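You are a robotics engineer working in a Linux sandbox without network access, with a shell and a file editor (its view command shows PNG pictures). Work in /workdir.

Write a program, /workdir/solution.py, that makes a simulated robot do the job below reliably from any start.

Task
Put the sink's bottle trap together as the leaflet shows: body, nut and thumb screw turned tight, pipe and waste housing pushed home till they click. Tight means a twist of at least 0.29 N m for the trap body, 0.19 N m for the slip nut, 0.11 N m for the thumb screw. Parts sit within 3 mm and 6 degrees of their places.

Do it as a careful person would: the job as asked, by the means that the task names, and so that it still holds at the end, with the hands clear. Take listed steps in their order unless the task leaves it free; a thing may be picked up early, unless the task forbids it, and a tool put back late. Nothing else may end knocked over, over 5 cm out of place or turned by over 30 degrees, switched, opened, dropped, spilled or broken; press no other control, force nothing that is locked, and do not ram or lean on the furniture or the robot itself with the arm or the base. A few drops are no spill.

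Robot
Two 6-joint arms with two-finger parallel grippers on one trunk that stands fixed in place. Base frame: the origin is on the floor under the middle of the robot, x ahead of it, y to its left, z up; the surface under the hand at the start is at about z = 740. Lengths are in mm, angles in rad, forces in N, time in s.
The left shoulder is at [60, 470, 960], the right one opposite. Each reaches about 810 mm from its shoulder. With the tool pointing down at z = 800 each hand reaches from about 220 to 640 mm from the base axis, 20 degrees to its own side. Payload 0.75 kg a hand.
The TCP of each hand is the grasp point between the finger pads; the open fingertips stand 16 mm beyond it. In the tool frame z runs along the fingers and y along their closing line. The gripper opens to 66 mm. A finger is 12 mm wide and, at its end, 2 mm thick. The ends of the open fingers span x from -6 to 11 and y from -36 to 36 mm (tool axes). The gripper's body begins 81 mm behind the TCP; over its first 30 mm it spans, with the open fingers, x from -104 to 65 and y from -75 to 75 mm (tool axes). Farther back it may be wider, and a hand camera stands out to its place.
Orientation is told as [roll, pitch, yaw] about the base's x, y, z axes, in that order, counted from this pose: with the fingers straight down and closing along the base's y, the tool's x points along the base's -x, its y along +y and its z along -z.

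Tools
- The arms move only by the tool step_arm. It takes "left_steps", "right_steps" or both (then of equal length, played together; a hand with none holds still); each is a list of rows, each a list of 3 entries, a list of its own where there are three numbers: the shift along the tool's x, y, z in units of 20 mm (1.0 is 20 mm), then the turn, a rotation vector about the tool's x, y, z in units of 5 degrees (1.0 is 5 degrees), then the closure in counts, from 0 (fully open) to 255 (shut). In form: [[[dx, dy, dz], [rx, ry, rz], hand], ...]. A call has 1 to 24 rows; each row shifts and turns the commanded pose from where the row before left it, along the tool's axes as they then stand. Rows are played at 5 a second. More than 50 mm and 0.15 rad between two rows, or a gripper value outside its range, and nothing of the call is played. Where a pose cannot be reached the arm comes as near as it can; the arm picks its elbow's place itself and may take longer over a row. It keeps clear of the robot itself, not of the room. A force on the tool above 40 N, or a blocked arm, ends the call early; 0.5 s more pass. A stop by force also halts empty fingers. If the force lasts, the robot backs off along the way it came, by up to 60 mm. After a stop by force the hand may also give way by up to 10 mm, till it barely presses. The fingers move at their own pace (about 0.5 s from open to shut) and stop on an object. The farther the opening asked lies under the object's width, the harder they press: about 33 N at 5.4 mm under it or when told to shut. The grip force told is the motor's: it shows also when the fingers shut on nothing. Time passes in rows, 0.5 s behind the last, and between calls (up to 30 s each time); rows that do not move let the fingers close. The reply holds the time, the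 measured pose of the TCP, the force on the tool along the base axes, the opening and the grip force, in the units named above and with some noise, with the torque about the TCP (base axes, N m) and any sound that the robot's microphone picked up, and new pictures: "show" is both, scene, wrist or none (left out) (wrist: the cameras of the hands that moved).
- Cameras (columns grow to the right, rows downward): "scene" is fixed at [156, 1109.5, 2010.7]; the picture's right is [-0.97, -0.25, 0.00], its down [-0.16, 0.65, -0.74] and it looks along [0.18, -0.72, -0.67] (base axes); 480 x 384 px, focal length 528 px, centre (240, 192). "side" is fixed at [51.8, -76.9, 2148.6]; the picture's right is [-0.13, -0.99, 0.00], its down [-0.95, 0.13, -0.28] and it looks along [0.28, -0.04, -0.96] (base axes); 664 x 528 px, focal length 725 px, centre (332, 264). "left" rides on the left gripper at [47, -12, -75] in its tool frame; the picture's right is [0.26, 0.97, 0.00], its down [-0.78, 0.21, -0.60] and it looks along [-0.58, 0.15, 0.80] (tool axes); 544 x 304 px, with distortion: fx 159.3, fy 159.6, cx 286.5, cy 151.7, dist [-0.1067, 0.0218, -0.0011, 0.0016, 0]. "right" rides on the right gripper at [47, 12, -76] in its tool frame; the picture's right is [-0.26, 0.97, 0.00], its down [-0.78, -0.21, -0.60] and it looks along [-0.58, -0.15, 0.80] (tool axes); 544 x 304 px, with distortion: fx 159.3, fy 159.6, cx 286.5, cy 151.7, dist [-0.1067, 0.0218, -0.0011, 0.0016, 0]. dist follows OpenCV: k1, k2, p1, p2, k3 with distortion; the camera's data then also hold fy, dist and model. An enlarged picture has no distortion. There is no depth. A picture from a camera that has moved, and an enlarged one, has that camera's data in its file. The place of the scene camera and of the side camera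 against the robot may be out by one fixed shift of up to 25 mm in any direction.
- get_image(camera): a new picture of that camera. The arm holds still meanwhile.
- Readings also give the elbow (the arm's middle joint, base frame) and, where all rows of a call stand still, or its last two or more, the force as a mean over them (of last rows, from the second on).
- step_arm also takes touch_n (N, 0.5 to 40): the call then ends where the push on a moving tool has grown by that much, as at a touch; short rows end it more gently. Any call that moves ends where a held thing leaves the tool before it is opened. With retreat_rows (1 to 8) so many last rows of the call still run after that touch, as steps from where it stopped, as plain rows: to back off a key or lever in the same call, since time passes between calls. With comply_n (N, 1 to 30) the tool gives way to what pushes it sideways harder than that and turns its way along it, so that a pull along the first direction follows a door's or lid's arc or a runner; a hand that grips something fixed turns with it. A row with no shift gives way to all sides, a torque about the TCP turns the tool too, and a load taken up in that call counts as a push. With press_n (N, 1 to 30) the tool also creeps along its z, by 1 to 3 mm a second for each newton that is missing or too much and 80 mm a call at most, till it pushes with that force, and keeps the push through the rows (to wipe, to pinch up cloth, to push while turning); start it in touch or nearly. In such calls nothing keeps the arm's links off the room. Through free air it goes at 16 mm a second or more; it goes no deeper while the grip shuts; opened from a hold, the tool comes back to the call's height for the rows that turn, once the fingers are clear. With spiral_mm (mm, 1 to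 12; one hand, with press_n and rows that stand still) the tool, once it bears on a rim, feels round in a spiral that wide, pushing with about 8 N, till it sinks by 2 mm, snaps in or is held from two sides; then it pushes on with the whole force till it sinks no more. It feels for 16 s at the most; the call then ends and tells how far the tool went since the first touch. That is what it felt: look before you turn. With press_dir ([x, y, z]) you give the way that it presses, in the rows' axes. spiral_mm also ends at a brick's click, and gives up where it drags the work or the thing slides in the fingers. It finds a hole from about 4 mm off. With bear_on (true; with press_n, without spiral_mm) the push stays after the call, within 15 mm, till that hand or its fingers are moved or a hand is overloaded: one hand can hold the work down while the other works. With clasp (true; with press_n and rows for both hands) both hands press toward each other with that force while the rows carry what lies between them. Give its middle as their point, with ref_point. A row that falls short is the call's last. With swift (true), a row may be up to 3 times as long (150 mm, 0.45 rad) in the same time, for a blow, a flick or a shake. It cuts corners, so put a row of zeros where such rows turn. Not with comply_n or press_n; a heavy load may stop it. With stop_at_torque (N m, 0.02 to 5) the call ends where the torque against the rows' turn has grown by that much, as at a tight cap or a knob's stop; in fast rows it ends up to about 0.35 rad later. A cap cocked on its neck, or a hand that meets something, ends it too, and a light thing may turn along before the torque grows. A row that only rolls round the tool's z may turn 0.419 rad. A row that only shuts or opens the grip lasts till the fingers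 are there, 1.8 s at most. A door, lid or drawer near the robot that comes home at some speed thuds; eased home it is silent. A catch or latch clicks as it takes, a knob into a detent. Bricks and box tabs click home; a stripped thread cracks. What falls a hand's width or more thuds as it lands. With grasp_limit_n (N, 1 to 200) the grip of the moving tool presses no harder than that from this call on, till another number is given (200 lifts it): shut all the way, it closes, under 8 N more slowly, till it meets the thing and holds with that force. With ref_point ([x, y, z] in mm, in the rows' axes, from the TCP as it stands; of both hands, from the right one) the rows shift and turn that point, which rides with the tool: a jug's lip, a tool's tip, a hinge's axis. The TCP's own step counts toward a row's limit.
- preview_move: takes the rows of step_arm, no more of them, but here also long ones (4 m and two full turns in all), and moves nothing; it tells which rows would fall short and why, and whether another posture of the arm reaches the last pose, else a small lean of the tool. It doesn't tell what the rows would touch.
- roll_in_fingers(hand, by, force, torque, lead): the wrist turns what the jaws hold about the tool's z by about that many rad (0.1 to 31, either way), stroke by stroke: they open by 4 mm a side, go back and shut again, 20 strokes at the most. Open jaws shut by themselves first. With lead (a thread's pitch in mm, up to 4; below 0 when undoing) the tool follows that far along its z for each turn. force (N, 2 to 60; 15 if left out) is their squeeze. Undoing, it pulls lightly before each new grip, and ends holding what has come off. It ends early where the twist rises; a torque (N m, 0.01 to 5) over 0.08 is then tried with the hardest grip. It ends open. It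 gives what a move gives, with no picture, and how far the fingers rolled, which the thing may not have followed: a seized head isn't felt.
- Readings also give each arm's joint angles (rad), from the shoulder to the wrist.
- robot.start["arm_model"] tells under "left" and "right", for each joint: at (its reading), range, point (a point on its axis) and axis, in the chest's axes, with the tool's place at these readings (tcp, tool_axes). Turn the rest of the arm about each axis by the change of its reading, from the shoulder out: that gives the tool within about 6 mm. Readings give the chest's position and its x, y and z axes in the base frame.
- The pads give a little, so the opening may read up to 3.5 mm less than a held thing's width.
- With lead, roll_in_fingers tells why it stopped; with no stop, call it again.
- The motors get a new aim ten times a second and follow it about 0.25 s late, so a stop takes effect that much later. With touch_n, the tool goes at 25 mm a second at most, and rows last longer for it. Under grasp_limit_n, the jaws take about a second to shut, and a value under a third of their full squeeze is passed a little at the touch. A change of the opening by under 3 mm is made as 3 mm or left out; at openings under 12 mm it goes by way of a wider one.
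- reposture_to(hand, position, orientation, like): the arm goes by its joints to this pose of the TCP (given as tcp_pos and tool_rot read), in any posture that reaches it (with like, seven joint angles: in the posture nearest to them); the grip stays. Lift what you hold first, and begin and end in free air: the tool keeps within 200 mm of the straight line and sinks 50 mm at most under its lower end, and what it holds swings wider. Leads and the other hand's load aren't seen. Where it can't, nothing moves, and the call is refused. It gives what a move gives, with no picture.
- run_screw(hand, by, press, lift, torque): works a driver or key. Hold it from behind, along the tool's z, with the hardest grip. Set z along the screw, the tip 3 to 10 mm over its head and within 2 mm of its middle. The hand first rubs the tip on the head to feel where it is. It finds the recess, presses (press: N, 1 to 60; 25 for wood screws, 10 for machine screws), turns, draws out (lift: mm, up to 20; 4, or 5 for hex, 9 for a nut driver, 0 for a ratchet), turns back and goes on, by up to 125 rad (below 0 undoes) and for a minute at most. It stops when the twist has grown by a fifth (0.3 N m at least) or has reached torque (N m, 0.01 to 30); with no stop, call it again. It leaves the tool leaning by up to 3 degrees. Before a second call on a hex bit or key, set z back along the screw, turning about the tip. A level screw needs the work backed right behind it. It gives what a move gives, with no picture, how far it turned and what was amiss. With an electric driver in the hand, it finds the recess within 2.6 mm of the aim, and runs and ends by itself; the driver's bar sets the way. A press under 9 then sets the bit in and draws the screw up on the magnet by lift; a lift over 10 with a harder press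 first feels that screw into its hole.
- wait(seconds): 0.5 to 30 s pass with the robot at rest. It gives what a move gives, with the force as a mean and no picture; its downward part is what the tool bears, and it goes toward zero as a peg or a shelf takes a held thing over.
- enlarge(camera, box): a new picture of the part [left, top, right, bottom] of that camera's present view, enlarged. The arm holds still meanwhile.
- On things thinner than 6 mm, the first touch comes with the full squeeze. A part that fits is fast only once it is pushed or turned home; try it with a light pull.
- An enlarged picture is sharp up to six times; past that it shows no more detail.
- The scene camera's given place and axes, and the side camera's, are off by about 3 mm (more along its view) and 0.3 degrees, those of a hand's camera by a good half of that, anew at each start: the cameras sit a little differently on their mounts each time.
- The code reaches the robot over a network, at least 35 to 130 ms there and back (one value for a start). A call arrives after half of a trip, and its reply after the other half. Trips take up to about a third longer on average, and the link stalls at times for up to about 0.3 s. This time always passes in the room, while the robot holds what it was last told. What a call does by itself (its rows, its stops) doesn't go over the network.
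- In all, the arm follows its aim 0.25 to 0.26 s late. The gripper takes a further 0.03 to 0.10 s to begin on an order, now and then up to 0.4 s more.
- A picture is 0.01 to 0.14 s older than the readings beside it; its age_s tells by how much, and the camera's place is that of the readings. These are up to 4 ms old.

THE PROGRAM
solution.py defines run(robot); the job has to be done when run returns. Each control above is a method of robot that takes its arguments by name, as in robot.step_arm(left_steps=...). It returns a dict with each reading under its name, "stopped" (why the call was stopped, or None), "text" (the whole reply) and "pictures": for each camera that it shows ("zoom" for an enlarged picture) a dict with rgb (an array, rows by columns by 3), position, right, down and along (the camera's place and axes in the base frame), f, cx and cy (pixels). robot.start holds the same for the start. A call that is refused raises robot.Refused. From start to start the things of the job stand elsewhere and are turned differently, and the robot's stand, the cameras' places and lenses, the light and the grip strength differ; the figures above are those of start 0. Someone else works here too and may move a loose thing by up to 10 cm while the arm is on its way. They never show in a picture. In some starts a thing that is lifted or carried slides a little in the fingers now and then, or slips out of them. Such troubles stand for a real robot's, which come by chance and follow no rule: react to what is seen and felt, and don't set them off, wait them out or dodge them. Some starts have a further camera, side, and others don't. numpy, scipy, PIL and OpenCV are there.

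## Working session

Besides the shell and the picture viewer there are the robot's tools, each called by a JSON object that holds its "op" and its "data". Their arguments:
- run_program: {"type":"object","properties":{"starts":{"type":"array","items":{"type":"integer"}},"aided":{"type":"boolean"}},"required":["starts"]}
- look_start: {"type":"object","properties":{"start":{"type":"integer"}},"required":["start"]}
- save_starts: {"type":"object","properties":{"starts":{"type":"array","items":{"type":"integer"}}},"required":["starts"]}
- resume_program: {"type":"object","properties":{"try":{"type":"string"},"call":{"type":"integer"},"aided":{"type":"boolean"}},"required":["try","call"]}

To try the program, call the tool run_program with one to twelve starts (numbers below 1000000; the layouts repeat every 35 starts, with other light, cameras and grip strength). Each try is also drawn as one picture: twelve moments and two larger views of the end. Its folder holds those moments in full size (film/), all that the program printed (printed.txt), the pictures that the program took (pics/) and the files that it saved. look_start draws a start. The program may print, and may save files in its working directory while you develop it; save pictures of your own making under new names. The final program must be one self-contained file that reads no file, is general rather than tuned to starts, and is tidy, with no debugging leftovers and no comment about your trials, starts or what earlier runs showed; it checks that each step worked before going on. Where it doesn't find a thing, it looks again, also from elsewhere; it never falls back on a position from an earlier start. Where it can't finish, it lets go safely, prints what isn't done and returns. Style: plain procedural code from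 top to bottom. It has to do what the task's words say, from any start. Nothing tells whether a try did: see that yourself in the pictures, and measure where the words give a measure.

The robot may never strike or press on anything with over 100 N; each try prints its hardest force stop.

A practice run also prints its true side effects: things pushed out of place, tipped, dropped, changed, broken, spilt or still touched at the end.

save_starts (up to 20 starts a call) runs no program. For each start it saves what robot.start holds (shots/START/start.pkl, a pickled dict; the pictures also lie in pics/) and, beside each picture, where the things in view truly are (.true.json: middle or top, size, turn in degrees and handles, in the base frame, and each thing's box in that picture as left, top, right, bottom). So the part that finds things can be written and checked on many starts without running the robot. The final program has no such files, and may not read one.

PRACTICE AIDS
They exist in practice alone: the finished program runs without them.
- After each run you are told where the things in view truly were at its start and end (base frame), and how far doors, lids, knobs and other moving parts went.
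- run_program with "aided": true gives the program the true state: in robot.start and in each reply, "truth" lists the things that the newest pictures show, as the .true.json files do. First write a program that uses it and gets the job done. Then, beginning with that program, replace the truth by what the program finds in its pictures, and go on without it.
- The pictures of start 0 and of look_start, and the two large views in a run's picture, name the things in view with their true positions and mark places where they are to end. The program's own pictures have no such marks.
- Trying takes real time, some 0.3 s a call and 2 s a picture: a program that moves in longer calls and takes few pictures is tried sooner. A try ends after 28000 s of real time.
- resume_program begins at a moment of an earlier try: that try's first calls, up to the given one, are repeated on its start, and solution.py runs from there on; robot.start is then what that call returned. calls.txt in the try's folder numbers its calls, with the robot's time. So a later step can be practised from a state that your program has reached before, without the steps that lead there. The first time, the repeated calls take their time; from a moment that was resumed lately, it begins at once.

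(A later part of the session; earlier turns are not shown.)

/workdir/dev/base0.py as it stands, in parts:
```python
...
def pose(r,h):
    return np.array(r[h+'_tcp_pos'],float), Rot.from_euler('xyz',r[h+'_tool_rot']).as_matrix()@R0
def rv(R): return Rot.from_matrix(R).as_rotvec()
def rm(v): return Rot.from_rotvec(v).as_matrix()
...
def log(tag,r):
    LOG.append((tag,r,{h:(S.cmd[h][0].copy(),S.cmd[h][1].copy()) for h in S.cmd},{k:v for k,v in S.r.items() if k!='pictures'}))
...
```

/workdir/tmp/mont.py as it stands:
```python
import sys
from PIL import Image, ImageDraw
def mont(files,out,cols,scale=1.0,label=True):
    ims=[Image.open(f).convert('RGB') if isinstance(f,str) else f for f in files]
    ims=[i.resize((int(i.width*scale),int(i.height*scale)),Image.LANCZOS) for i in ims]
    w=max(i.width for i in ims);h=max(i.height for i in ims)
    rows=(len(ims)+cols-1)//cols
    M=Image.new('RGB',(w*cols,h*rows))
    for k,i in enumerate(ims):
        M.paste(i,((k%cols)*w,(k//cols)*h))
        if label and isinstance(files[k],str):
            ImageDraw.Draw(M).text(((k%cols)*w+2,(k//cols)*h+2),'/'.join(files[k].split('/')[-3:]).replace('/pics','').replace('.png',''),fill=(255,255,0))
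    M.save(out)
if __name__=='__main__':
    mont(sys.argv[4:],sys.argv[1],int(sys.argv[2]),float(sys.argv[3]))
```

{"op": "run_program", "data": {"starts": [0], "aided": true}}

```text
start 0: the program ran to its end; ended at 41 s after 54 calls; force stops 0; side effects: none; picture: runs/003_start0/film.png
truly, at the start (base frame, mm): trap bowl middle [441.0, -137.0, 773.0], turned -108.0 degrees; bowl seal middle [396.0, -16.0, 763.0], turned -90.0 degrees; pipe washer middle [396.0, 74.0, 765.0], turned -90.0 degrees; waste gasket middle [397.0, -276.0, 764.0], turned -90.0 degrees; waste strainer middle [350.0, -445.0, 758.0], turned -138.0 degrees; trap body middle [540.0, -26.0, 777.0], turned 26.0 degrees; slip nut middle [563.0, 165.0, 761.0], turned 123.0 degrees; inlet pipe middle [547.0, -156.0, 770.0], turned 149.0 degrees; waste housing middle [552.0, -381.0, 771.0], turned 104.0 degrees; thumb screw middle [532.0, -473.0, 764.0], turned -20.0 degrees; trap board middle [456.0, -146.0, 754.0], turned -90.0 degrees
truly, at the end (base frame, mm): trap bowl middle [441.0, -137.0, 773.0], turned -108.0 degrees; bowl seal middle [396.0, -16.0, 763.0], turned -90.0 degrees; pipe washer middle [396.0, 74.0, 765.0], turned -90.0 degrees; waste gasket middle [397.0, -276.0, 764.0], turned -90.0 degrees; waste strainer middle [350.0, -445.0, 758.0], turned -138.0 degrees; trap body middle [540.0, -26.0, 777.0], turned 26.0 degrees; slip nut middle [563.0, 165.0, 761.0], turned 123.0 degrees; inlet pipe middle [547.0, -156.0, 770.0], turned 149.0 degrees; waste housing middle [552.0, -381.0, 771.0], turned 104.0 degrees; thumb screw middle [532.0, -473.0, 764.0], turned -20.0 degrees; trap board middle [456.0, -146.0, 754.0], turned -90.0 degrees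; trap leaflet middle [819.0, 33.0, 873.0], turned -102.0 degrees
t t 31.4 p [400.4 150.4 904.4] err [0.4 0.4 2.9] rot [-0.4  0.   0.1] F [0.6, 0.4, 1.6] M [0.07, 0.04, -0.01] w 66.0 0.0 
ax2 left t 32.1 p [401.2 149.8 904. ] err [ 1.2 -0.2  4. ] rot [-0.5 -0.1  0.1] F [2.0, -1.2, 2.2] M [0.09, 0.04, -0.08] w 66.0 0.1 
taken {'position': array([359.3, 175. , 978.6]), 'right': array([ 0.5156,  0.8568, -0.0076]), 'down': array([ 0.6865, -0.4077,  0.6021]), 'along': array([ 0.5128, -0.3156, -0.7984]), 'f': 159.3, 'cx': 286.5, 'cy': 151.7, 'fy': 159.6, 'dist': array([-0.1067,  0.0218, -0.0011,  0.0016,  0.    ]), 'model': 'radial', 'age_s': 0.019} dict_keys(['stopped', 'text', 'taken', 'truth', 'pictures'])
0.90 times; it has an f, cx and cy of its own {'position': array([359.3, 175. , 978.5]), 'right': array([ 0.5156,  0.8568, -0.0076]), 'down': array([ 0.6865, -0.4077,  0.6021]), 'along': array([ 0.5128, -0.3156, -0.7984]), 'f': 143.4, 'cx': 284.2, 'cy': 152.5, 'age_s': 0.022} (307, 544, 3)
1.59 times; it has an f, cx and cy of its own {'position': array([359.3, 175. , 978.5]), 'right': array([ 0.5156,  0.8568, -0.0076]), 'down': array([ 0.6865, -0.4077,  0.602 ]), 'along': array([ 0.5128, -0.3156, -0.7984]), 'f': 252.6, 'cx': 275.0, 'cy': 239.1, 'age_s': 0.015} (307, 544, 3)
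2.97 times; it has an f, cx and cy of its own {'position': array([359.3, 175. , 978.5]), 'right': array([ 0.5156,  0.8568, -0.0076]), 'down': array([ 0.6866, -0.4077,  0.602 ]), 'along': array([ 0.5128, -0.3156, -0.7984]), 'f': 473.8, 'cx': 273.9, 'cy': 251.9, 'age_s': 0.042} (307, 544, 3)
9.52 times; it has an f, cx and cy of its own {'position': array([359.3, 175. , 978.5]), 'right': array([ 0.5156,  0.8568, -0.0076]), 'down': array([ 0.6866, -0.4077,  0.602 ]), 'along': array([ 0.5127, -0.3156, -0.7984]), 'f': 1516.3, 'cx': 383.9, 'cy': 506.1, 'age_s': 0.045} (307, 544, 3)
2.60 times; it has an f, cx and cy of its own {'position': array([359.3, 175. , 978.5]), 'right': array([ 0.5156,  0.8568, -0.0076]), 'down': array([ 0.6866, -0.4077,  0.602 ]), 'along': array([ 0.5127, -0.3156, -0.7985]), 'f': 414.5, 'cx': 875.3, 'cy': 451.6, 'age_s': 0.038} (307, 544, 3)
 left t 36.1 p [412.9   8.  982.4] err [ -7.1  38.  -17.6] rot [ 4.6 22.2 19.5] F [-2.0, 0.5, 2.5] M [0.11, 0.07, 0.01] w 66.0 0.1 
 left t 38.8 p [413.5   8.8 981.8] err [ -6.5  38.8 -18.2] rot [13.8  6.9 17.4] F [0.3, -1.1, 1.8] M [0.13, 0.06, 0.0] w 66.0 0.1 
 left t 40.8 p [413.7   8.9 982.2] err [ -6.3  38.9 -17.8] rot [13.6  6.9 17.3] F [0.1, 0.6, 0.8] M [-0.12, -0.03, -0.02] w 0.0 26.0
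```

```bash
cd /workdir; d=$(ls -d runs/* | tail -1); echo $d; cat $d/printed.txt | cut -c1-420 | head -70; ls $d/pics
```

```text
runs/003_start0
 left t 1.2 p [349.5  43.6 971.2] err [0. 0. 0.] rot [0. 0. 0.] F [-1.7, 2.5, -0.9] M [0.01, -0.06, 0.02] w 66.0 0.0 
time: 1.2
left_tcp_pos: [349.5, 43.6, 971.2]
left_tool_rot: [0.019, 0.014, -0.005]
left_force: [-1.7, 2.5, -0.9]
left_mean force: [-1.42, 1.4, -0.57]
left_moment: [0.01, -0.06, 0.02]
left_gripper_width: 66.0
left_grip_force: 0.0
left_joint angles: [0.974, 0.607, 0.0, 0.969, 0.002, 1.59, 0.969]
left_elbow: [183.9, 288.1, 1172.0]
right_tcp_pos: [407.7, -387.9, 1085.6]
right_tool_rot: [-0.007, 0.021, 0.002]
right_force: [-1.9, 0.2, -0.9]
right_mean force: [-1.08, -0.02, -1.18]
right_moment: [0.04, -0.05, -0.01]
right_gripper_width: 66.0
right_grip_force: 0.0
right_joint angles: [0.234, 0.012, 0.0, 1.471, -0.002, 1.681, 0.232]
right_elbow: [121.0, -455.0, 1259.0]
left joints allow a turn about the tool's z of: [4.014, -2.094]
chest position: [-0.1, -0.0, 960.0]
chest axes: [[1.0, 0.0, 0.0], [0.0, 1.0, 0.0], [0.0, 0.0, 1.0]]
 left t 3.0 p [400.  148.4 894.6] err [ 0.  -1.6 -5.4] rot [0.5 0.7 0.2] F [8.2, -8.3, -1.3] M [0.09, 0.03, 0.11] w 66.0 0.1 
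 left t 4.3 p [399.7 148.5 894.6] err [-0.3 -1.5 -5.4] rot [0.5 0.7 0.1] F [7.4, -8.3, -0.7] M [0.08, 0.04, 0.06] w 66.0 0.0 
ax0 left t 5.1 p [399.6 148.2 894.6] err [-1.9 -1.8 -5.4] rot [0.4 0.8 0.1] F [5.7, -6.6, -1.7] M [0.08, 0.0, 0.01] w 66.0 0.0 
ax0 left t 5.8 p [400.1 148.6 894.7] err [-2.9 -1.4 -5.3] rot [0.3 0.7 0.1] F [1.4, -3.0, -3.0] M [0.02, -0.08, 0.04] w 66.0 0.1 
ax0 left t 6.6 p [400.4 149.6 895. ] err [-4.1 -0.4 -5. ] rot [ 0.4  0.8 -0.1] F [-2.4, 1.3, -3.1] M [0.0, -0.04, 0.11] w 66.0 0.0 
ax0 left t 7.4 p [401.2 149.6 896. ] err [-4.8 -0.4 -4. ] rot [0.4 0.8 0.1] F [-3.2, 1.5, -2.2] M [-0.01, -0.09, 0.07] w 66.0 0.1 
ax0 left t 8.2 p [403.9 150.3 897.7] err [-3.6  0.3 -2.3] rot [0.2 0.6 0.1] F [-4.9, 3.7, -1.5] M [-0.01, -0.08, 0.06] w 66.0 0.0 
ax0 left t 8.9 p [405.2 149.4 899.4] err [-3.8 -0.6 -0.6] rot [-0.   0.4 -0.1] F [-5.1, 4.5, -1.1] M [0.01, -0.11, 0.06] w 66.0 0.0 
ax0 left t 9.7 p [405.3 149.3 899.5] err [-2.2 -0.7 -0.5] rot [-0.   0.4  0.1] F [-4.7, 2.8, -0.8] M [0.07, -0.02, 0.03] w 66.0 0.0 
ax0 left t 10.5 p [405.4 149.2 899.5] err [-0.6 -0.8 -0.5] rot [-0.   0.4  0.1] F [0.2, 0.3, -0.3] M [0.07, 0.02, -0.02] w 66.0 0.1 
ax0 left t 11.2 p [405.7 148.9 899.5] err [ 1.2 -1.1 -0.5] rot [-0.1  0.3  0.1] F [5.7, -4.3, 0.3] M [0.12, 0.04, -0.06] w 66.0 0.1 
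ax0 left t 12.0 p [404.5 149.9 897.9] err [ 1.5 -0.1 -2.1] rot [0.  0.4 0.1] F [8.1, -5.3, 0.1] M [0.05, 0.0, -0.12] w 66.0 0.1 
ax0 left t 12.9 p [403.7 150.5 896.8] err [ 2.2  0.5 -3.2] rot [0.1 0.6 0.1] F [8.0, -6.1, -1.7] M [0.02, -0.04, -0.09] w 66.0 0.1 
ax0 left t 13.6 p [401.7 149.9 895.4] err [ 1.7 -0.1 -4.6] rot [0.1 0.7 0.1] F [7.6, -7.0, -2.3] M [0.03, 0.0, -0.11] w 66.0 0.1 
ax1 left t 14.4 p [400.6 151.  894.8] err [ 0.6 -0.5 -5.2] rot [0.3 0.8 0. ] F [9.3, -7.3, -1.3] M [0.1, 0.07, -0.05] w 66.0 0.1 
ax1 left t 15.2 p [399.6 151.7 895.6] err [-0.4 -1.3 -4.4] rot [0.3 0.8 0. ] F [7.3, -7.7, -0.6] M [0.1, 0.08, -0.02] w 66.0 0.0 
ax1 left t 15.9 p [399.4 151.9 895.1] err [-0.6 -2.6 -4.9] rot [0.2 0.7 0. ] F [7.2, -8.0, -2.2] M [0.08, 0.04, 0.02] w 66.0 0.0 
ax1 left t 16.7 p [398.5 152.8 894.9] err [-1.5 -3.2 -5.1] rot [0.3 0.8 0. ] F [6.9, -7.6, -2.0] M [0.1, 0.02, 0.04] w 66.0 0.0 
ax1 left t 17.5 p [398.7 154.8 895. ] err [-1.3 -2.7 -5. ] rot [0.3 0.8 0. ] F [7.3, -7.4, -1.6] M [0.05, 0.02, 0.04] w 66.0 0.1 
ax1 left t 18.2 p [397.9 156.2 895.3] err [-2.1 -2.8 -4.7] rot [0.2 0.7 0. ] F [7.7, -7.1, -1.5] M [0.1, 0.02, 0.07] w 66.0 0.0 
ax1 left t 19.0 p [398.3 156.5 895.1] err [-1.7 -1.  -4.9] rot [0.2 0.7 0. ] F [3.3, -3.3, -2.1] M [0.03, -0.02, 0.0] w 66.0 0.2 
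ax1 left t 19.8 p [398.2 156.7 895.3] err [-1.8  0.7 -4.7] rot [0.2 0.7 0. ] F [-0.3, -0.4, -2.0] M [-0.03, -0.11, -0.02] w 66.0 0.0 
ax1 left t 20.6 p [397.8 156.9 895.4] err [-2.2  2.4 -4.6] rot [0.3 0.8 0. ] F [-1.0, 1.7, -2.5] M [-0.05, -0.05, -0.09] w 66.0 0.0 
ax1 left t 21.3 p [398.5 155.8 897.1] err [-1.5  2.8 -2.9] rot [0.2 0.7 0. ] F [-3.4, 3.9, -2.5] M [-0.03, -0.05, -0.12] w 66.0 0.0 
ax1 left t 22.1 p [398.2 154.4 898. ] err [-1.8  2.9 -2. ] rot [0.  0.6 0. ] F [-3.9, 4.0, -1.9] M [-0.01, -0.08, -0.09] w 66.0 0.1 
ax1 left t 22.9 p [398.9 152.5 900.1] err [-1.1  2.5  0.1] rot [-0.2  0.4  0.1] F [-4.8, 6.0, -0.9] M [-0.02, -0.1, -0.08] w 66.0 0.0 
ax2 left t 23.6 p [398.6 152.2 900.5] err [-1.4  2.2 -1. ] rot [-0.2  0.4  0.1] F [-4.9, 6.2, -1.1] M [-0.07, -0.1, -0.06] w 66.0 0.1 
ax2 left t 24.4 p [398.7 152.5 901.7] err [-1.3  2.5 -1.3] rot [0.  0.6 0. ] F [-4.7, 4.6, -1.5] M [-0.05, -0.08, -0.05] w 66.0 0.0 
ax2 left t 25.2 p [399.  152.1 902.7] err [-1.   2.1 -1.8] rot [0.  0.6 0. ] F [-4.2, 4.1, -1.2] M [-0.03, -0.08, -0.06] w 66.0 0.0 
ax2 left t 26.0 p [398.7 152.4 903.1] err [-1.3  2.4 -2.9] rot [0.1 0.6 0. ] F [-3.7, 4.1, -2.1] M [-0.01, -0.06, -0.1] w 66.0 0.0 
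ax2 left t 26.7 p [398.5 152.6 903.7] err [-1.5  2.6 -3.8] rot [0.1 0.7 0.1] F [-2.8, 3.3, -1.9] M [-0.02, -0.08, -0.05] w 66.0 0.1 
ax2 left t 27.5 p [398.3 152.7 904. ] err [-1.7  2.7 -5. ] rot [0.2 0.8 0.1] F [-1.6, 2.4, -2.3] M [-0.03, -0.04, -0.05] w 66.0 0.0 
ax2 left t 28.3 p [398.4 152.6 904.1] err [-1.6  2.6 -3.4] rot [0.2 0.8 0.1] F [-1.1, 0.5, -1.4] M [0.06, 0.02, -0.06] w 66.0 0.0 
ax2 left t 29.0 p [399.1 151.6 904.1] err [-0.9  1.6 -1.9] rot [0.  0.6 0. ] F [-1.0, 1.9, -0.7] M [0.06, 0.02, -0.04] w 66.0 0.1 
ax2 left t 29.8 p [399.3 151.3 904.2] err [-0.7  1.3 -0.3] rot [-0.   0.5  0.1] F [-1.4, 1.9, -1.1] M [0.06, 0.02, -0.07] w 66.0 0.1 
ax2 left t 30.6 p [400.2 150.6 904.4] err [0.2 0.6 1.4] rot [-0.4  0.2  0.1] F [1.5, 0.4, 1.6] M [0.08, 0.03, -0.06] w 66.0 0.0 
ax2 left t 31.4 p [400.4 150.4 904.4] err [0.4 0.4 2.9] rot [-0.4  0.   0.1] F [0.6, 0.4, 1.6] M [0.07, 0.04, -0.01] w 66.0 0.0 
ax2 left t 32.1 p [401.2 149.8 904. ] err [ 1.2 -0.2  4. ] rot [-0.5 -0.1  0.1] F [2.0, -1.2, 2.2] M [0.09, 0.04, -0.08] w 66.0 0.1 
taken {'position': array([359.3, 175. , 978.6]), 'right': array([ 0.5156,  0.8568, -0.0076]), 'down': array([ 0.6865, -0.4077,  0.6021]), 'along': array([ 0.5128, -0.3156, -0.7984]), 'f': 159.3, 'cx': 286.5, 'cy': 151.7, 'fy': 159.6, 'dist': array([-0.1067,  0.0218, -0.0011,  0.0016,  0.    ]), 'model': 'radial', 'age_s': 0.019} dict_keys(['stopped', 'text', 'taken', 'truth', 'pictures'])
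0.90 times; it has an f, cx and cy of its own {'position': array([359.3, 175. , 978.5]), 'right': array([ 0.5156,  0.8568, -0.0076]), 'down': array([ 0.6865, -0.4077,  0.6021]), 'along': array([ 0.5128, -0.3156, -0.7984]), 'f': 143.4, 'cx': 284.2, 'cy': 152.5, 'age_s': 0.022} (307, 544, 3)
1.59 times; it has an f, cx and cy of its own {'position': array([359.3, 175. , 978.5]), 'right': array([ 0.5156,  0.8568, -0.0076]), 'down': array([ 0.6865, -0.4077,  0.602 ]), 'along': array([ 0.5128, -0.3156, -0.7984]), 'f': 252.6, 'cx': 275.0, 'cy': 239.1, 'age_s': 0.015} (307, 544, 3)
2.97 times; it has an f, cx and cy of its own {'position': array([359.3, 175. , 978.5]), 'right': array([ 0.5156,  0.8568, -0.0076]), 'down': array([ 0.6866, -0.4077,  0.602 ]), 'along': array([ 0.5128, -0.3156, -0.7984]), 'f': 473.8, 'cx': 273.9, 'cy': 251.9, 'age_s': 0.042} (307, 544, 3)
9.52 times; it has an f, cx and cy of its own {'position': array([359.3, 175. , 978.5]), 'right': array([ 0.5156,  0.8568, -0.0076]), 'down': array([ 0.6866, -0.4077,  0.602 ]), 'along': array([ 0.5127, -0.3156, -0.7984]), 'f': 1516.3, 'cx': 383.9, 'cy': 506.1, 'age_s': 0.045} (307, 544, 3)
2.60 times; it has an f, cx and cy of its own {'position': array([359.3, 175. , 978.5]), 'right': array([ 0.5156,  0.8568, -0.0076]), 'down': array([ 0.6866, -0.4077,  0.602 ]), 'along': array([ 0.5127, -0.3156, -0.7985]), 'f': 414.5, 'cx': 875.3, 'cy': 451.6, 'age_s': 0.038} (307, 544, 3)
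 left t 36.1 p [412.9   8.  982.4] err [ -7.1  38.  -17.6] rot [ 4.6 22.2 19.5] F [-2.0, 0.5, 2.5] M [0.11, 0.07, 0.01] w 66.0 0.1 
 left t 38.8 p [413.5   8.8 981.8] err [ -6.5  38.8 -18.2] rot [13.8  6.9 17.4] F [0.3, -1.1, 1.8] M [0.13, 0.06, 0.0] w 66.0 0.1 
 left t 40.8 p [413.7   8.9 982.2] err [ -6.3  38.9 -17.8] rot [13.6  6.9 17.3] F [0.1, 0.6, 0.8] M [-0.12, -0.03, -0.02] w 0.0 26.0 
000_left.json
000_left.png
000_right.json
000_right.png
000_scene.json
000_scene.png
000_side.json
000_side.png
046_left.json
046_left.png
047_zoom.json
047_zoom.png
048_zoom.json
048_zoom.png
049_zoom.json
049_zoom.png
050_zoom.json
050_zoom.png
051_zoom.json
051_zoom.png
053_zoom.json
053_zoom.png
054_zoom.json
054_zoom.png
057_zoom.json
057_zoom.png
058_zoom.json
058_zoom.png
060_zoom.json
060_zoom.png
061_left.json
061_left.png
```

```bash
cd /workdir; d=runs/003_start0/pics; python3 tmp/mont.py tmp/m1.png 3 1 $d/046_left.png $d/04[789]_zoom.png $d/050_zoom.png $d/061_left.png;  python3 tmp/mont.py tmp/m2.png 3 0.8 $d/05[3478]_zoom.png $d/060_zoom.png
```

```text
(no output)
```

View /workdir/tmp/m1.png

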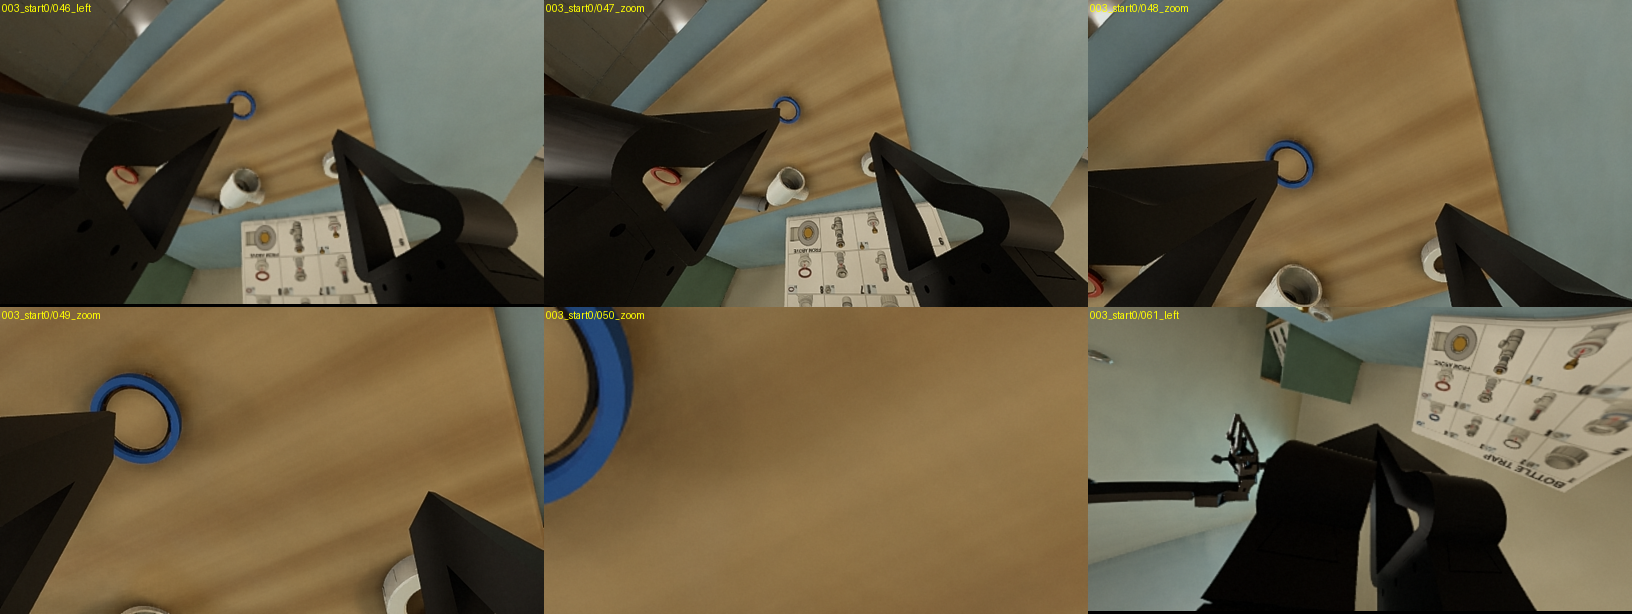

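View /workdir/tmp/m2.png

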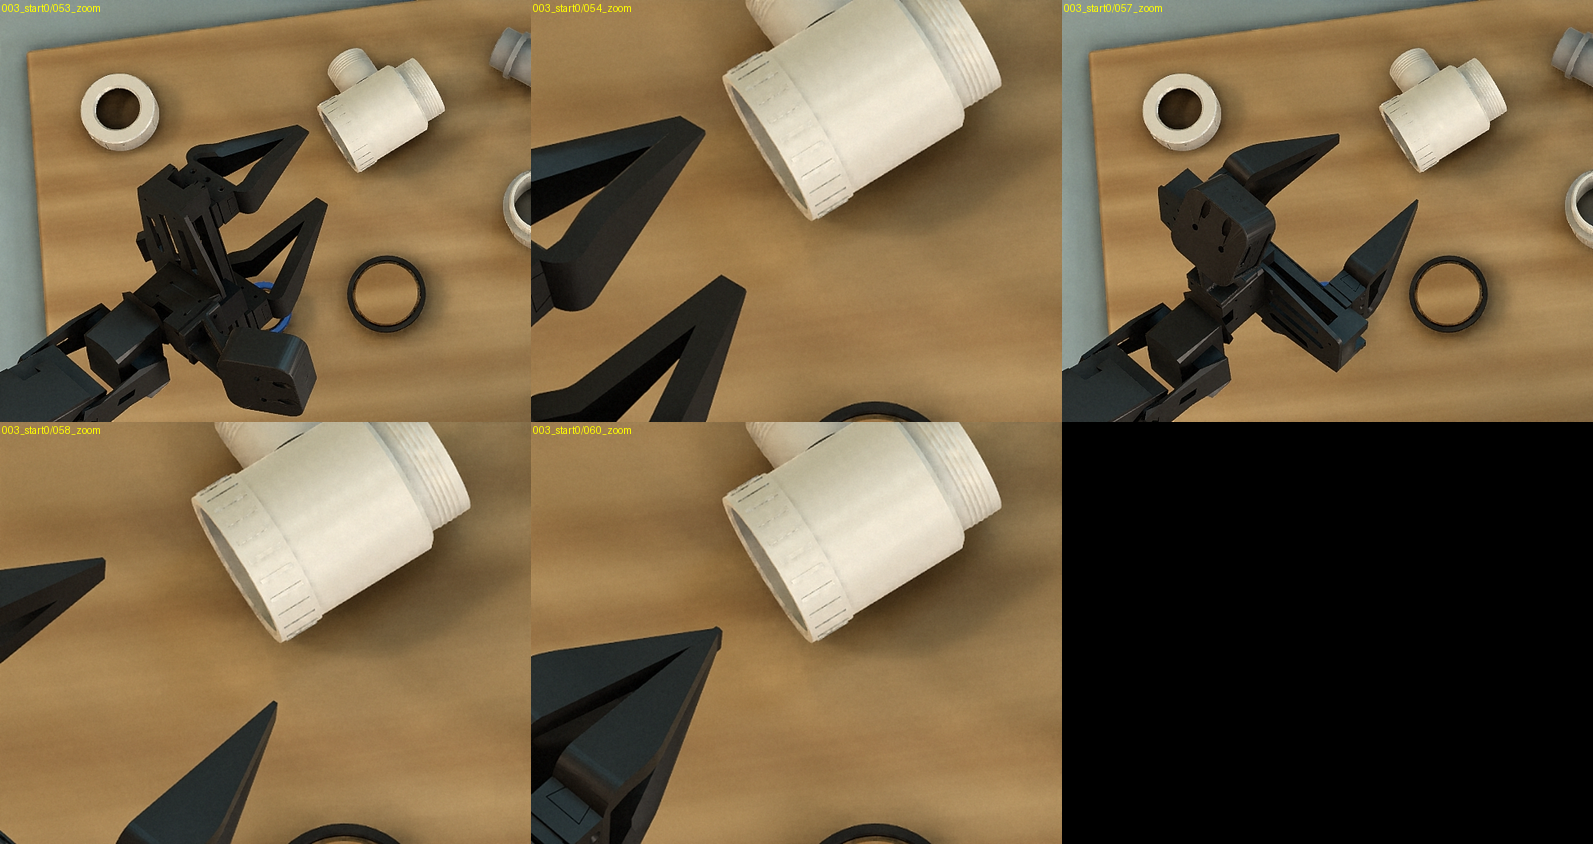

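```bash
cd /workdir; cat > tmp/a1.py <<'EOF'
import pickle,sys,numpy as np
sys.path.insert(0,'dev')
from base0 import *
np.set_printoptions(precision=2,suppress=True,linewidth=200)
L=pickle.load(open('runs/003_start0/log.pkl','rb'))
st=pickle.load(open('shots/0/start.pkl','rb'))
m=st['arm_model']['left']
def fk(q):
    R=np.eye(3);t=np.zeros(3);ax=[];pt=[]
    for i in range(7):
        if i==2: continue
        a=np.array(m['axis'][i]);a/=np.linalg.norm(a);p=np.array(m['point'][i])+[0,0,960]
        ax.append(R@a);pt.append(R@p+t)
        Ri=rm(a*(q[i]-m['at'][i])); t=R@(p-Ri@p)+t; R=R@Ri
    P=R@(np.array(m['tcp'])+[0,0,960])+t
    J=np.array([np.r_[np.cross(a,P-p),a] for a,p in zip(ax,pt)]).T
    return P,R@np.array(m['tool_axes']).T,J
idx=[0,1,3,4,5,6]
for tag,r,cmd,last in L:
    if not tag.startswith('move'): continue
    q=np.array(r['left_joint angles']);P,R,J=fk(q);p,Rr=pose(r,'left')
    e=np.linalg.solve(J,np.r_[cmd['left'][0]-p,rv(cmd['left'][1]@Rr.T)])
    tau=J.T@np.r_[np.array(r['left_force'])/1000,r['left_moment']]
    print(tag[9:],q,'fk',(P-p).round(1),'dq mrad',(e*1000).round(0),'tau',tau)
for tag,r,cmd,last in L[-9:]:
    if tag.startswith('move'): print([l for l in r['text'].split('\n') if not l.startswith(('right','chest','left_'))])
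for i in (0,1,2,3):
  st=pickle.load(open(f'shots/{i}/start.pkl','rb'))
  for h in('left','right'):
    m=st['arm_model'][h];P,R,J=fk(np.zeros(7));print(h,P,R.ravel(),J[3:].T.ravel().round())
print(J[:3].T)
EOF
python3 tmp/a1.py; cat runs/003_start0/calls.txt | tail -12 | cut -c1-200
```

```text
 [0.97 0.61 0.   0.97 0.   1.59 0.97] fk [-0.2  0.1  0. ] dq mrad [-0. -0.  0.  0.  0.  0.] tau [-0.02  0.4   0.85 -0.06  0.57  0.02]
 [ 0.76  0.47  0.    1.46  0.    1.23 -0.04] fk [-0.3  0.1 -0.5] dq mrad [ -1. -19.  13.  -3.  -8.  -4.] tau [ 0.07 -0.08 -3.12  0.07 -2.25  0.11]
 [ 0.76  0.47  0.    1.46  0.    1.23 -0.04] fk [0.1 0.3 0.2] dq mrad [ -2. -18.  11.  -3.  -7.  -2.] tau [ 0.38 -0.31 -3.1   0.18 -2.13  0.06]
ax0 [ 0.76  0.47  0.    1.46  0.01  1.23 -0.04] fk [0.2 0.1 0.2] dq mrad [ -4. -15.   6.  -5.  -5.  -3.] tau [ 0.4   0.28 -2.12  0.12 -1.68  0.01]
ax0 [ 0.75  0.47  0.    1.46  0.01  1.23 -0.05] fk [0.3 0.3 0.1] dq mrad [ -4. -11.  -1.  -5.  -0.  -4.] tau [ 0.53  1.16 -0.15  0.18 -0.67  0.04]
ax0 [ 0.75  0.47  0.    1.46  0.01  1.23 -0.05] fk [0.3 0.4 0.1] dq mrad [-5. -7. -6. -5. -2. -2.] tau [0.22 1.59 1.64 0.14 0.49 0.11]
ax0 [ 0.75  0.47  0.    1.45  0.01  1.23 -0.05] fk [ 0.4  0.8 -0.4] dq mrad [-6. -4. -8. -5. -2. -5.] tau [0.44 1.17 1.56 0.17 0.59 0.07]
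ax0 [ 0.75  0.47  0.    1.45  0.01  1.23 -0.06] fk [ 0.3 -0.4 -0.1] dq mrad [-3.  0. -9. -5. -1. -2.] tau [0.23 1.02 2.2  0.09 1.15 0.06]
ax0 [ 0.75  0.47  0.    1.44  0.01  1.23 -0.06] fk [-0.5  0.1 -0.4] dq mrad [-4.  4. -9. -5.  1. -2.] tau [ 0.02  0.86  2.28 -0.03  1.28  0.06]
ax0 [ 0.74  0.47  0.    1.44  0.01  1.23 -0.06] fk [0.5 0.4 0. ] dq mrad [-2.  0. -2. -5. -2. -2.] tau [0.51 0.73 1.87 0.16 1.1  0.03]
ax0 [ 0.74  0.47  0.    1.44  0.01  1.23 -0.06] fk [0.4 0.5 0. ] dq mrad [-0. -4.  4. -5. -5.  1.] tau [-0.15  0.21  0.16 -0.11  0.07 -0.02]
ax0 [ 0.74  0.47  0.    1.44  0.01  1.23 -0.06] fk [0.7 0.3 0. ] dq mrad [ 2. -7. 10. -5. -5.  3.] tau [-0.28 -0.46 -2.11 -0.21 -1.31 -0.06]
ax0 [ 0.75  0.47  0.    1.45  0.01  1.23 -0.06] fk [-0.2 -0.1 -0.3] dq mrad [  4. -10.   9.  -5.  -4.   5.] tau [-0.65 -0.61 -2.88 -0.38 -1.87 -0.12]
ax0 [ 0.75  0.47  0.    1.45  0.01  1.23 -0.06] fk [ 0.2 -0.3 -0.1] dq mrad [  7. -14.  12.  -7.  -7.   8.] tau [-0.37  0.15 -2.58 -0.25 -2.02 -0.09]
ax0 [ 0.75  0.47  0.    1.46  0.01  1.23 -0.05] fk [0.3 0.1 0.6] dq mrad [  5. -16.  11.  -7.  -5.   6.] tau [ 0.07  0.44 -2.48 -0.07 -2.05 -0.11]
ax1 [ 0.75  0.47  0.    1.47  0.01  1.22 -0.05] fk [-0.2  0.6 -0.2] dq mrad [  3. -17.  10.  -7.  -6.   5.] tau [-0.43 -0.05 -3.13 -0.23 -2.24 -0.05]
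ax1 [ 0.75  0.46  0.    1.47  0.01  1.22 -0.05] fk [ 0.4  0.2 -0.3] dq mrad [  0. -16.  11.  -7.  -8.   2.] tau [ 0.32 -0.28 -2.95  0.1  -1.99 -0.02]
ax1 [ 0.75  0.46  0.    1.47  0.01  1.22 -0.05] fk [ 0.2  0.4 -0.1] dq mrad [ -2. -17.  12.  -7.  -5.   0.] tau [ 0.41  0.41 -2.6   0.16 -2.06  0.02]
ax1 [ 0.75  0.46  0.    1.48  0.01  1.22 -0.05] fk [ 0.2 -0.2  0.5] dq mrad [ -4. -18.  12.  -7.  -7.  -2.] tau [ 0.34  0.35 -2.5   0.12 -1.96  0.04]
ax1 [ 0.75  0.46  0.    1.49  0.01  1.21 -0.06] fk [-0.  -0.3 -0.1] dq mrad [ -3. -17.  11.  -7.  -7.  -1.] tau [ 0.16  0.11 -2.71  0.08 -2.03  0.04]
ax1 [ 0.74  0.45  0.    1.49  0.01  1.21 -0.06] fk [-0.   0.3 -0.1] dq mrad [ -5. -14.   7.  -7.  -4.  -2.] tau [-0.08  0.09 -2.74 -0.03 -2.01  0.07]
ax1 [ 0.74  0.45  0.    1.49  0.01  1.21 -0.06] fk [-0.  -0.4  0. ] dq mrad [ -1. -11.   1.  -7.  -1.   1.] tau [ 0.08  0.67 -0.85  0.   -0.93  0.  ]
ax1 [ 0.74  0.45  0.    1.49  0.01  1.21 -0.06] fk [-0.2 -0.3  0.3] dq mrad [ 1. -7. -5. -7.  1.  4.] tau [ 0.25  0.82  0.44  0.03 -0.12 -0.02]
ax1 [ 0.74  0.45  0.    1.49  0.01  1.21 -0.06] fk [ 0.1 -0.4  0.2] dq mrad [  3.  -4. -10.  -7.   1.   6.] tau [-0.17  1.2   1.2  -0.14  0.3  -0.09]
ax1 [ 0.74  0.45  0.    1.49  0.01  1.22 -0.06] fk [-0.1  0.2 -0.1] dq mrad [ 5. -1. -8. -7. -2.  7.] tau [-0.13  1.42  2.22 -0.17  0.97 -0.12]
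ax1 [ 0.75  0.45  0.    1.49  0.01  1.22 -0.05] fk [-0.3 -0.5  0.1] dq mrad [  5.   3. -13.  -7.   2.   7.] tau [-0.03  1.16  2.17 -0.13  1.05 -0.09]
ax1 [ 0.75  0.45  0.    1.48  0.01  1.22 -0.05] fk [ 0.3  0.3 -0. ] dq mrad [  5.   6. -10.  -7.   0.   7.] tau [-0.43  0.79  2.48 -0.29  1.43 -0.08]
ax2 [ 0.75  0.45  0.    1.48  0.01  1.22 -0.05] fk [-0.1  0.6 -0.1] dq mrad [  4.   5. -11.  -7.   3.   6.] tau [-0.48  0.86  2.56 -0.27  1.44 -0.06]
ax2 [ 0.75  0.45  0.    1.47  0.01  1.23 -0.05] fk [ 0.1 -0.   0.4] dq mrad [ 5.  2. -8. -7. -1.  7.] tau [-0.02  0.98  2.32 -0.07  1.22 -0.05]
ax2 [ 0.75  0.45  0.    1.47  0.01  1.23 -0.05] fk [0.1 0.2 0.2] dq mrad [ 5.  0. -7. -7. -1.  7.] tau [ 0.    0.81  2.03 -0.08  1.09 -0.06]
ax2 [ 0.75  0.45  0.    1.47  0.01  1.24 -0.05] fk [ 0.2 -0.   0.4] dq mrad [ 5. -1. -9. -7.  0.  7.] tau [-0.11  1.24  2.19 -0.16  1.04 -0.1 ]
ax2 [ 0.75  0.45  0.    1.46  0.01  1.24 -0.05] fk [ 0.4 -0.2  0.3] dq mrad [  5.  -2. -11.  -7.   2.   6.] tau [-0.18  1.05  1.75 -0.15  0.78 -0.05]
ax2 [ 0.75  0.45  0.    1.46  0.01  1.24 -0.05] fk [0.  0.2 0. ] dq mrad [  4.  -4. -12.  -7.   3.   6.] tau [-0.25  1.17  1.44 -0.15  0.5  -0.05]
ax2 [ 0.75  0.45  0.    1.46  0.01  1.24 -0.05] fk [0.1 0.1 0.2] dq mrad [ 4. -2. -8. -7. -2.  6.] tau [ 0.24  0.77  0.79  0.02  0.28 -0.06]
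ax2 [ 0.75  0.45  0.    1.46  0.01  1.24 -0.05] fk [0.3 0.3 0.2] dq mrad [ 4. -1. -5. -7. -1.  6.] tau [-0.29  0.49  0.86 -0.18  0.46 -0.04]
ax2 [ 0.75  0.45  0.    1.46  0.01  1.24 -0.05] fk [0.3 0.5 0.1] dq mrad [ 4.  0. -1. -7. -5.  5.] tau [-0.13  0.7   1.06 -0.14  0.52 -0.07]
ax2 [ 0.75  0.45  0.    1.46  0.01  1.23 -0.05] fk [-0.4 -0.3 -0.1] dq mrad [ 4.  4. -1. -8. -1.  6.] tau [-0.56 -0.72 -0.62 -0.3  -0.09 -0.06]
ax2 [ 0.75  0.45  0.    1.46  0.01  1.23 -0.05] fk [-0.4 -0.3 -0.1] dq mrad [ 3.  6.  1. -5. -3.  4.] tau [-0.32 -0.68 -0.43 -0.16  0.04 -0.01]
ax2 [ 0.75  0.45  0.    1.46  0.01  1.22 -0.05] fk [-0.4 -0.4  0. ] dq mrad [ 4.  6.  5. -6. -4.  5.] tau [-0.15 -1.07 -1.22 -0.15 -0.37 -0.08]
 [ 0.93  0.34  0.    1.92 -3.05  0.42  1.8 ] fk [ 0.2  0.4 -0.2] dq mrad [ -90.  129.  -38. -931.  370.  498.] tau [ 0.74 -1.36 -0.55 -0.11  0.25 -0.01]
 [ 0.93  0.34  0.    1.92 -3.05  0.41  3.05] fk [-0.1  0.  -0.1] dq mrad [ -110.   116.   -54. -1084.   294.   940.] tau [ 0.25 -0.88 -0.88 -0.07  0.26 -0.03]
 [ 0.93  0.34  0.    1.92 -3.05  0.42  3.06] fk [-0.1 -0.2  0.1] dq mrad [ -109.   116.   -55. -1070.   291.   926.] tau [-0.24 -0.59 -0.35  0.06  0.25  0.04]
['time: 36.1', 'left hand out of reach, approached as far as the arm can: row 14 (row 14: joint 4 at its end (1 is at the shoulder); short by 9.0 mm and 0.122 rad)', "left joints allow a turn about the tool's z of: [4.712, -1.222]"]
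['time: 38.8', 'left hand out of reach, approached as far as the arm can: row 10 (row 10: joint 4, 6 at its end (1 is at the shoulder); short by 0.0 mm and 0.052 rad)', "left joints allow a turn about the tool's z of: [6.109, 0.0]"]
['time: 40.8', "left joints allow a turn about the tool's z of: [6.109, 0.0]"]
left [ 119.56  469.98 1759.8 ] [ 1.  0. -0. -0.  1.  0.  0.  0.  1.] [ 0.  0. -1.  0.  1.  0.  0.  1.  0.  0. -0. -1.  0.  1.  0. -0. -0. -1.]
right [ 119.41 -470.   1759.79] [ 1. -0. -0.  0.  1.  0.  0. -0.  1.] [ 0.  0.  1.  0.  1.  0.  0.  1. -0. -0.  0.  1.  0.  1. -0. -0.  0.  1.]
left [ 119.52  470.   1759.77] [ 1.  0. -0. -0.  1.  0.  0.  0.  1.] [ 0.  0. -1.  0.  1.  0.  0.  1.  0.  0. -0. -1.  0.  1. -0.  0. -0. -1.]
right [ 119.43 -470.02 1759.72] [ 1. -0. -0.  0.  1. -0.  0. -0.  1.] [ 0.  0.  1.  0.  1.  0.  0.  1.  0.  0.  0.  1.  0.  1. -0.  0. -0.  1.]
left [ 119.58  470.09 1759.62] [ 1.  0. -0. -0.  1.  0.  0. -0.  1.] [ 0.  0. -1.  0.  1.  0.  0.  1. -0. -0. -0. -1.  0.  1. -0. -0. -0. -1.]
right [ 119.53 -470.04 1759.79] [ 1. -0. -0.  0.  1. -0.  0. -0.  1.] [ 0.  0.  1.  0.  1.  0.  0.  1. -0.  0. -0.  1.  0.  1.  0.  0. -0.  1.]
left [ 119.51  470.06 1759.81] [ 1.  0. -0. -0.  1.  0.  0. -0.  1.] [ 0.  0. -1. -0.  1.  0. -0.  1.  0. -0. -0. -1.  0.  1. -0. -0. -0. -1.]
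right [ 119.58 -470.04 1759.69] [ 1. -0. -0.  0.  1.  0.  0.  0.  1.] [ 0.  0.  1.  0.  1.  0.  0.  1.  0.  0. -0.  1.  0.  1. -0.  0.  0.  1.]
[[  0.04  59.58  -0.  ]
 [799.69  -0.05 -59.58]
 [499.69  -0.03   0.02]
 [  0.05  -0.13  -0.  ]
 [199.74  -0.     0.07]
 [  0.07  -0.04  -0.  ]]
43 32.4 s enlarge
44 32.5 s enlarge
45 32.5 s enlarge
46 36.1 s step_arm
47 36.1 s enlarge
48 36.2 s enlarge
49 38.8 s step_arm
50 38.9 s enlarge
51 39.0 s enlarge
52 40.8 s step_arm
53 40.8 s enlarge
54 40.9 s get_image
```

```bash
cd /workdir; cat > dev/kin.py <<'EOF'
import pickle, time
import numpy as np, cv2
from scipy.spatial.transform import Rotation as Rot
R0=np.diag([-1.,1,-1])
SIDE={'left':1,'right':-1}
LO=np.array([-3.054,-1.815,0.035,-3.054,-1.832,-3.054]); HI=np.array([3.054,1.221,3.106,3.054,2.199,3.054])
OFF,UP,FORE,HAND=59.55,300.,300.,199.75
def pose(r,h):
    return np.array(r[h+'_tcp_pos'],float), Rot.from_euler('xyz',r[h+'_tool_rot']).as_matrix()@R0
def rv(R): return Rot.from_matrix(R).as_rotvec()
def rm(v): return cv2.Rodrigues(np.array(v,float))[0]
def rz(a): return rm([0,0,a])
def ry(a): return rm([0,a,0])
def down(yaw,tilt=0,spin=0): return rz(yaw)@ry(-tilt)@R0@rz(spin)
def shoulder(h): return np.array([60,470.*SIDE[h],960])
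def chain(h,q):
    R=np.eye(3);p=shoulder(h);ax=[];pt=[]
    for a,k,l in zip(q,(2,1,1,2,1,2),([0,0,0],[OFF,0,UP],[0,0,0],[0,0,FORE],[0,0,0],[0,0,HAND])):
        ax.append(R[:,k]);pt.append(p);R=R@rm(np.eye(3)[k]*a);p=p+R@np.array(l,float)
    return p,R,np.array(ax),np.array(pt)
def fk(h,q): return chain(h,q)[:2]
def jac(h,q):
    p,R,ax,pt=chain(h,q); return np.vstack([np.cross(ax,p-pt).T,ax.T])
def ik_all(h,p,R):
    d=p-HAND*R[:,2]-shoulder(h); L1=np.hypot(OFF,UP); phi=np.arctan2(OFF,UP)
    c=(d@d-L1*L1-FORE*FORE)/(2*L1*FORE)
    if abs(c)>1: return []
    e=np.arccos(c); q1=np.arctan2(d[1],d[0])
    q2=np.arctan2(np.hypot(d[0],d[1]),d[2])-np.arctan2(FORE*np.sin(e),L1+FORE*c)-phi; q3=e+phi
    M=(rz(q1)@ry(q2+q3)).T@R; out=[]
    for s in(1,-1):
        q=np.array([q1,q2,q3,np.arctan2(s*M[1,2],s*M[0,2]),s*np.arccos(np.clip(M[2,2],-1,1)),np.arctan2(s*M[2,1],-s*M[2,0])])
        out.append(q)
    return out
def ik(h,p,R,near,lim=True):
    c=[q for q in ik_all(h,np.array(p,float),R) if not lim or((q>LO+.02).all() and (q<HI-.02).all())]
    return min(c,key=lambda q:np.abs(q-near).sum()) if c else None
def joints(r,h):
    q=np.array(r[h+'_joint angles'])[[0,1,3,4,5,6]]*[-SIDE[h],1,1,-SIDE[h],1,-SIDE[h]]
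    p,R=pose(r,h);P,Q=fk(h,q);W=np.r_[[1/.06]*3,[1/3e-4]*3]
    A=np.vstack([jac(h,q)*W[:,None],np.eye(6)/3e-4]);b=np.r_[np.r_[p-P,rv(R@Q.T)]*W,np.zeros(6)]
    return q+np.linalg.lstsq(A,b,rcond=None)[0]
def project(c,P):
    d=np.atleast_2d(P)-c['position']; z=d@c['along']; x=d@c['right']/z; y=d@c['down']/z
    if 'dist' in c:
        k1,k2,p1,p2,k3=c['dist'];r2=x*x+y*y;g=1+k1*r2+k2*r2*r2
        x,y=x*g+2*p1*x*y+p2*(r2+2*x*x),y*g+p1*(r2+2*y*y)+2*p2*x*y
    return np.c_[c['cx']+c['f']*x,c['cy']+c.get('fy',c['f'])*y]
def camR(c): return np.c_[c['right'],c['down'],c['along']]
LOG=[]
class S: pass
def init(robot):
    S.robot=robot; S.r=robot.start
    S.cmd={h:joints(S.r,h) for h in SIDE}; S.g={'left':0,'right':0}
    S.mount={}
    for h in SIDE:
        p,R=pose(S.r,h);c=S.r['pictures'][h]; S.mount[h]=(R.T@(c['position']-p),R.T@camR(c))
    log('start',S.r)
def log(tag,r):
    LOG.append((tag,r,{h:S.cmd[h].copy() for h in S.cmd},{k:v for k,v in S.r.items() if k!='pictures'}))
def save(): pickle.dump(LOG,open('log.pkl','wb'))
def extra(r): return [l for l in r['text'].split('\n') if not l.startswith(('right_','chest','left_','time')) and 'joints allow' not in l]
def rep(h,tag=''):
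    p,R=pose(S.r,h)
    print(tag,h,'t',S.r['time'],'p',p,'lag',np.round((S.cmd[h]-joints(S.r,h))*1000).astype(int),'F',S.r[h+'_force'],'M',S.r[h+'_moment'],'w',S.r[h+'_gripper_width'],S.r[h+'_grip_force'],S.r['stopped'] or '',extra(S.r) or '')
def play(h,qs,g=None,tag='',**kw):
    if g is not None: S.g[h]=g
    rows=[];p0,Ra=fk(h,S.cmd[h])
    for q in qs:
        p,R=fk(h,q); rows.append([(Ra.T@(p-p0)/20).tolist(),(np.degrees(rv(Ra.T@R))/5).tolist(),S.g[h]]);p0,Ra=p,R
    for k in range(0,len(rows),24):
        S.r=S.robot.step_arm(**{h+'_steps':rows[k:k+24]},**kw)
        if extra(S.r) and k+24<len(rows): print(extra(S.r))
    S.cmd[h]=np.array(qs[-1]); log('move '+h+' '+tag,S.r); rep(h,tag)
    return S.r
def gojoint(h,q,step=35,**kw):
    q0=S.cmd[h];n=1
    while True:
        qs=[q0+(q-q0)*i/n for i in range(n+1)];ps=[fk(h,x) for x in qs]
        if all(np.linalg.norm(a[0]-b[0])<step and np.linalg.norm(rv(a[1].T@b[1]))<.14 for a,b in zip(ps,ps[1:])) and np.abs(q-q0).max()/n<.2: break
        n+=1
    return play(h,qs[1:]+[q],**kw)
def go(h,p,R,**kw):
    q=ik(h,p,R,S.cmd[h])
    if q is None: print('no ik',p); return None
    return gojoint(h,q,**kw)
def pic(cam,box=None,tag=''):
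    r=S.robot.get_image(camera=cam) if box is None else S.robot.enlarge(camera=cam,box=[int(b) for b in box])
    log('pic '+cam+' '+tag,r); return r
def cam_now(cam):
    c=dict(S.robot.start['pictures'][cam])
    if cam in SIDE:
        p,R=pose(S.r,cam);t,M=S.mount[cam];M=R@M
        c.update(position=p+R@t,right=M[:,0],down=M[:,1],along=M[:,2])
    return c
def zoom_at(cam,P,rad,tag=''):
    c=cam_now(cam);d=np.random.RandomState(0).randn(200,3);d/=np.linalg.norm(d,axis=1)[:,None]
    uv=project(c,np.array(P)+rad*d);H,W=c['rgb'].shape[:2]
    return pic(cam,np.r_[np.clip(uv.min(0),0,[W-20,H-20]),np.clip(uv.max(0),20,[W,H])],tag)
def truth(r=None): return {t['name']:t for t in (r or S.robot.start)['truth']}
def bearing(h,p): d=np.array(p)-shoulder(h); return np.arctan2(d[1],d[0])
EOF
cat dev/kin.py > solution.py; cat >> solution.py <<'EOF'
def run(robot):
    init(robot); T=truth()
    try:
        park={h:ik(h,[200,620*SIDE[h]*0+SIDE[h]*640,1060],down(SIDE[h]*.9),S.cmd[h]) for h in SIDE}
        park={h:np.array([SIDE[h]*.3,-.2,1.7,0,1.64,0]) for h in SIDE}
        for h in SIDE: gojoint(h,park[h])
        for n,t in T.items():
            if n!='trap board':
                zoom_at('side',t['centre'],80,n); zoom_at('scene',t['centre'],80,n)
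        for h,names in(('left',['slip nut','pipe washer','bowl seal','trap body']),('right',['trap body','inlet pipe','trap bowl','waste gasket','waste housing','thumb screw','waste strainer','block'])):
            for n in names:
                c=np.array(T[n]['centre']) if n in T else np.array([446,-446,760.])
                for tilt,dyaw,spin,dist in((-.2,0,0,60),(.25,0.5,0,55),(.7,-.3,0,60),(.9,.5,0,70)):
                    R=down(bearing(h,c)+dyaw,tilt,spin)
                    p=c-R@np.array([47-(75+dist)*(0.2 if tilt<0 else .45),0,dist])
                    if go(h,p,R,tag=n) is None: continue
                    zoom_at(h,c,max(T[n]['size'])/2+12 if n in T else 35,n); pic(h,[130,0,440,190],'wide')
            gojoint(h,S.cmd[h]-[0,.3,0,0,0,0]); gojoint(h,park[h])
    finally: save()
EOF
```

```text
(no output)
```

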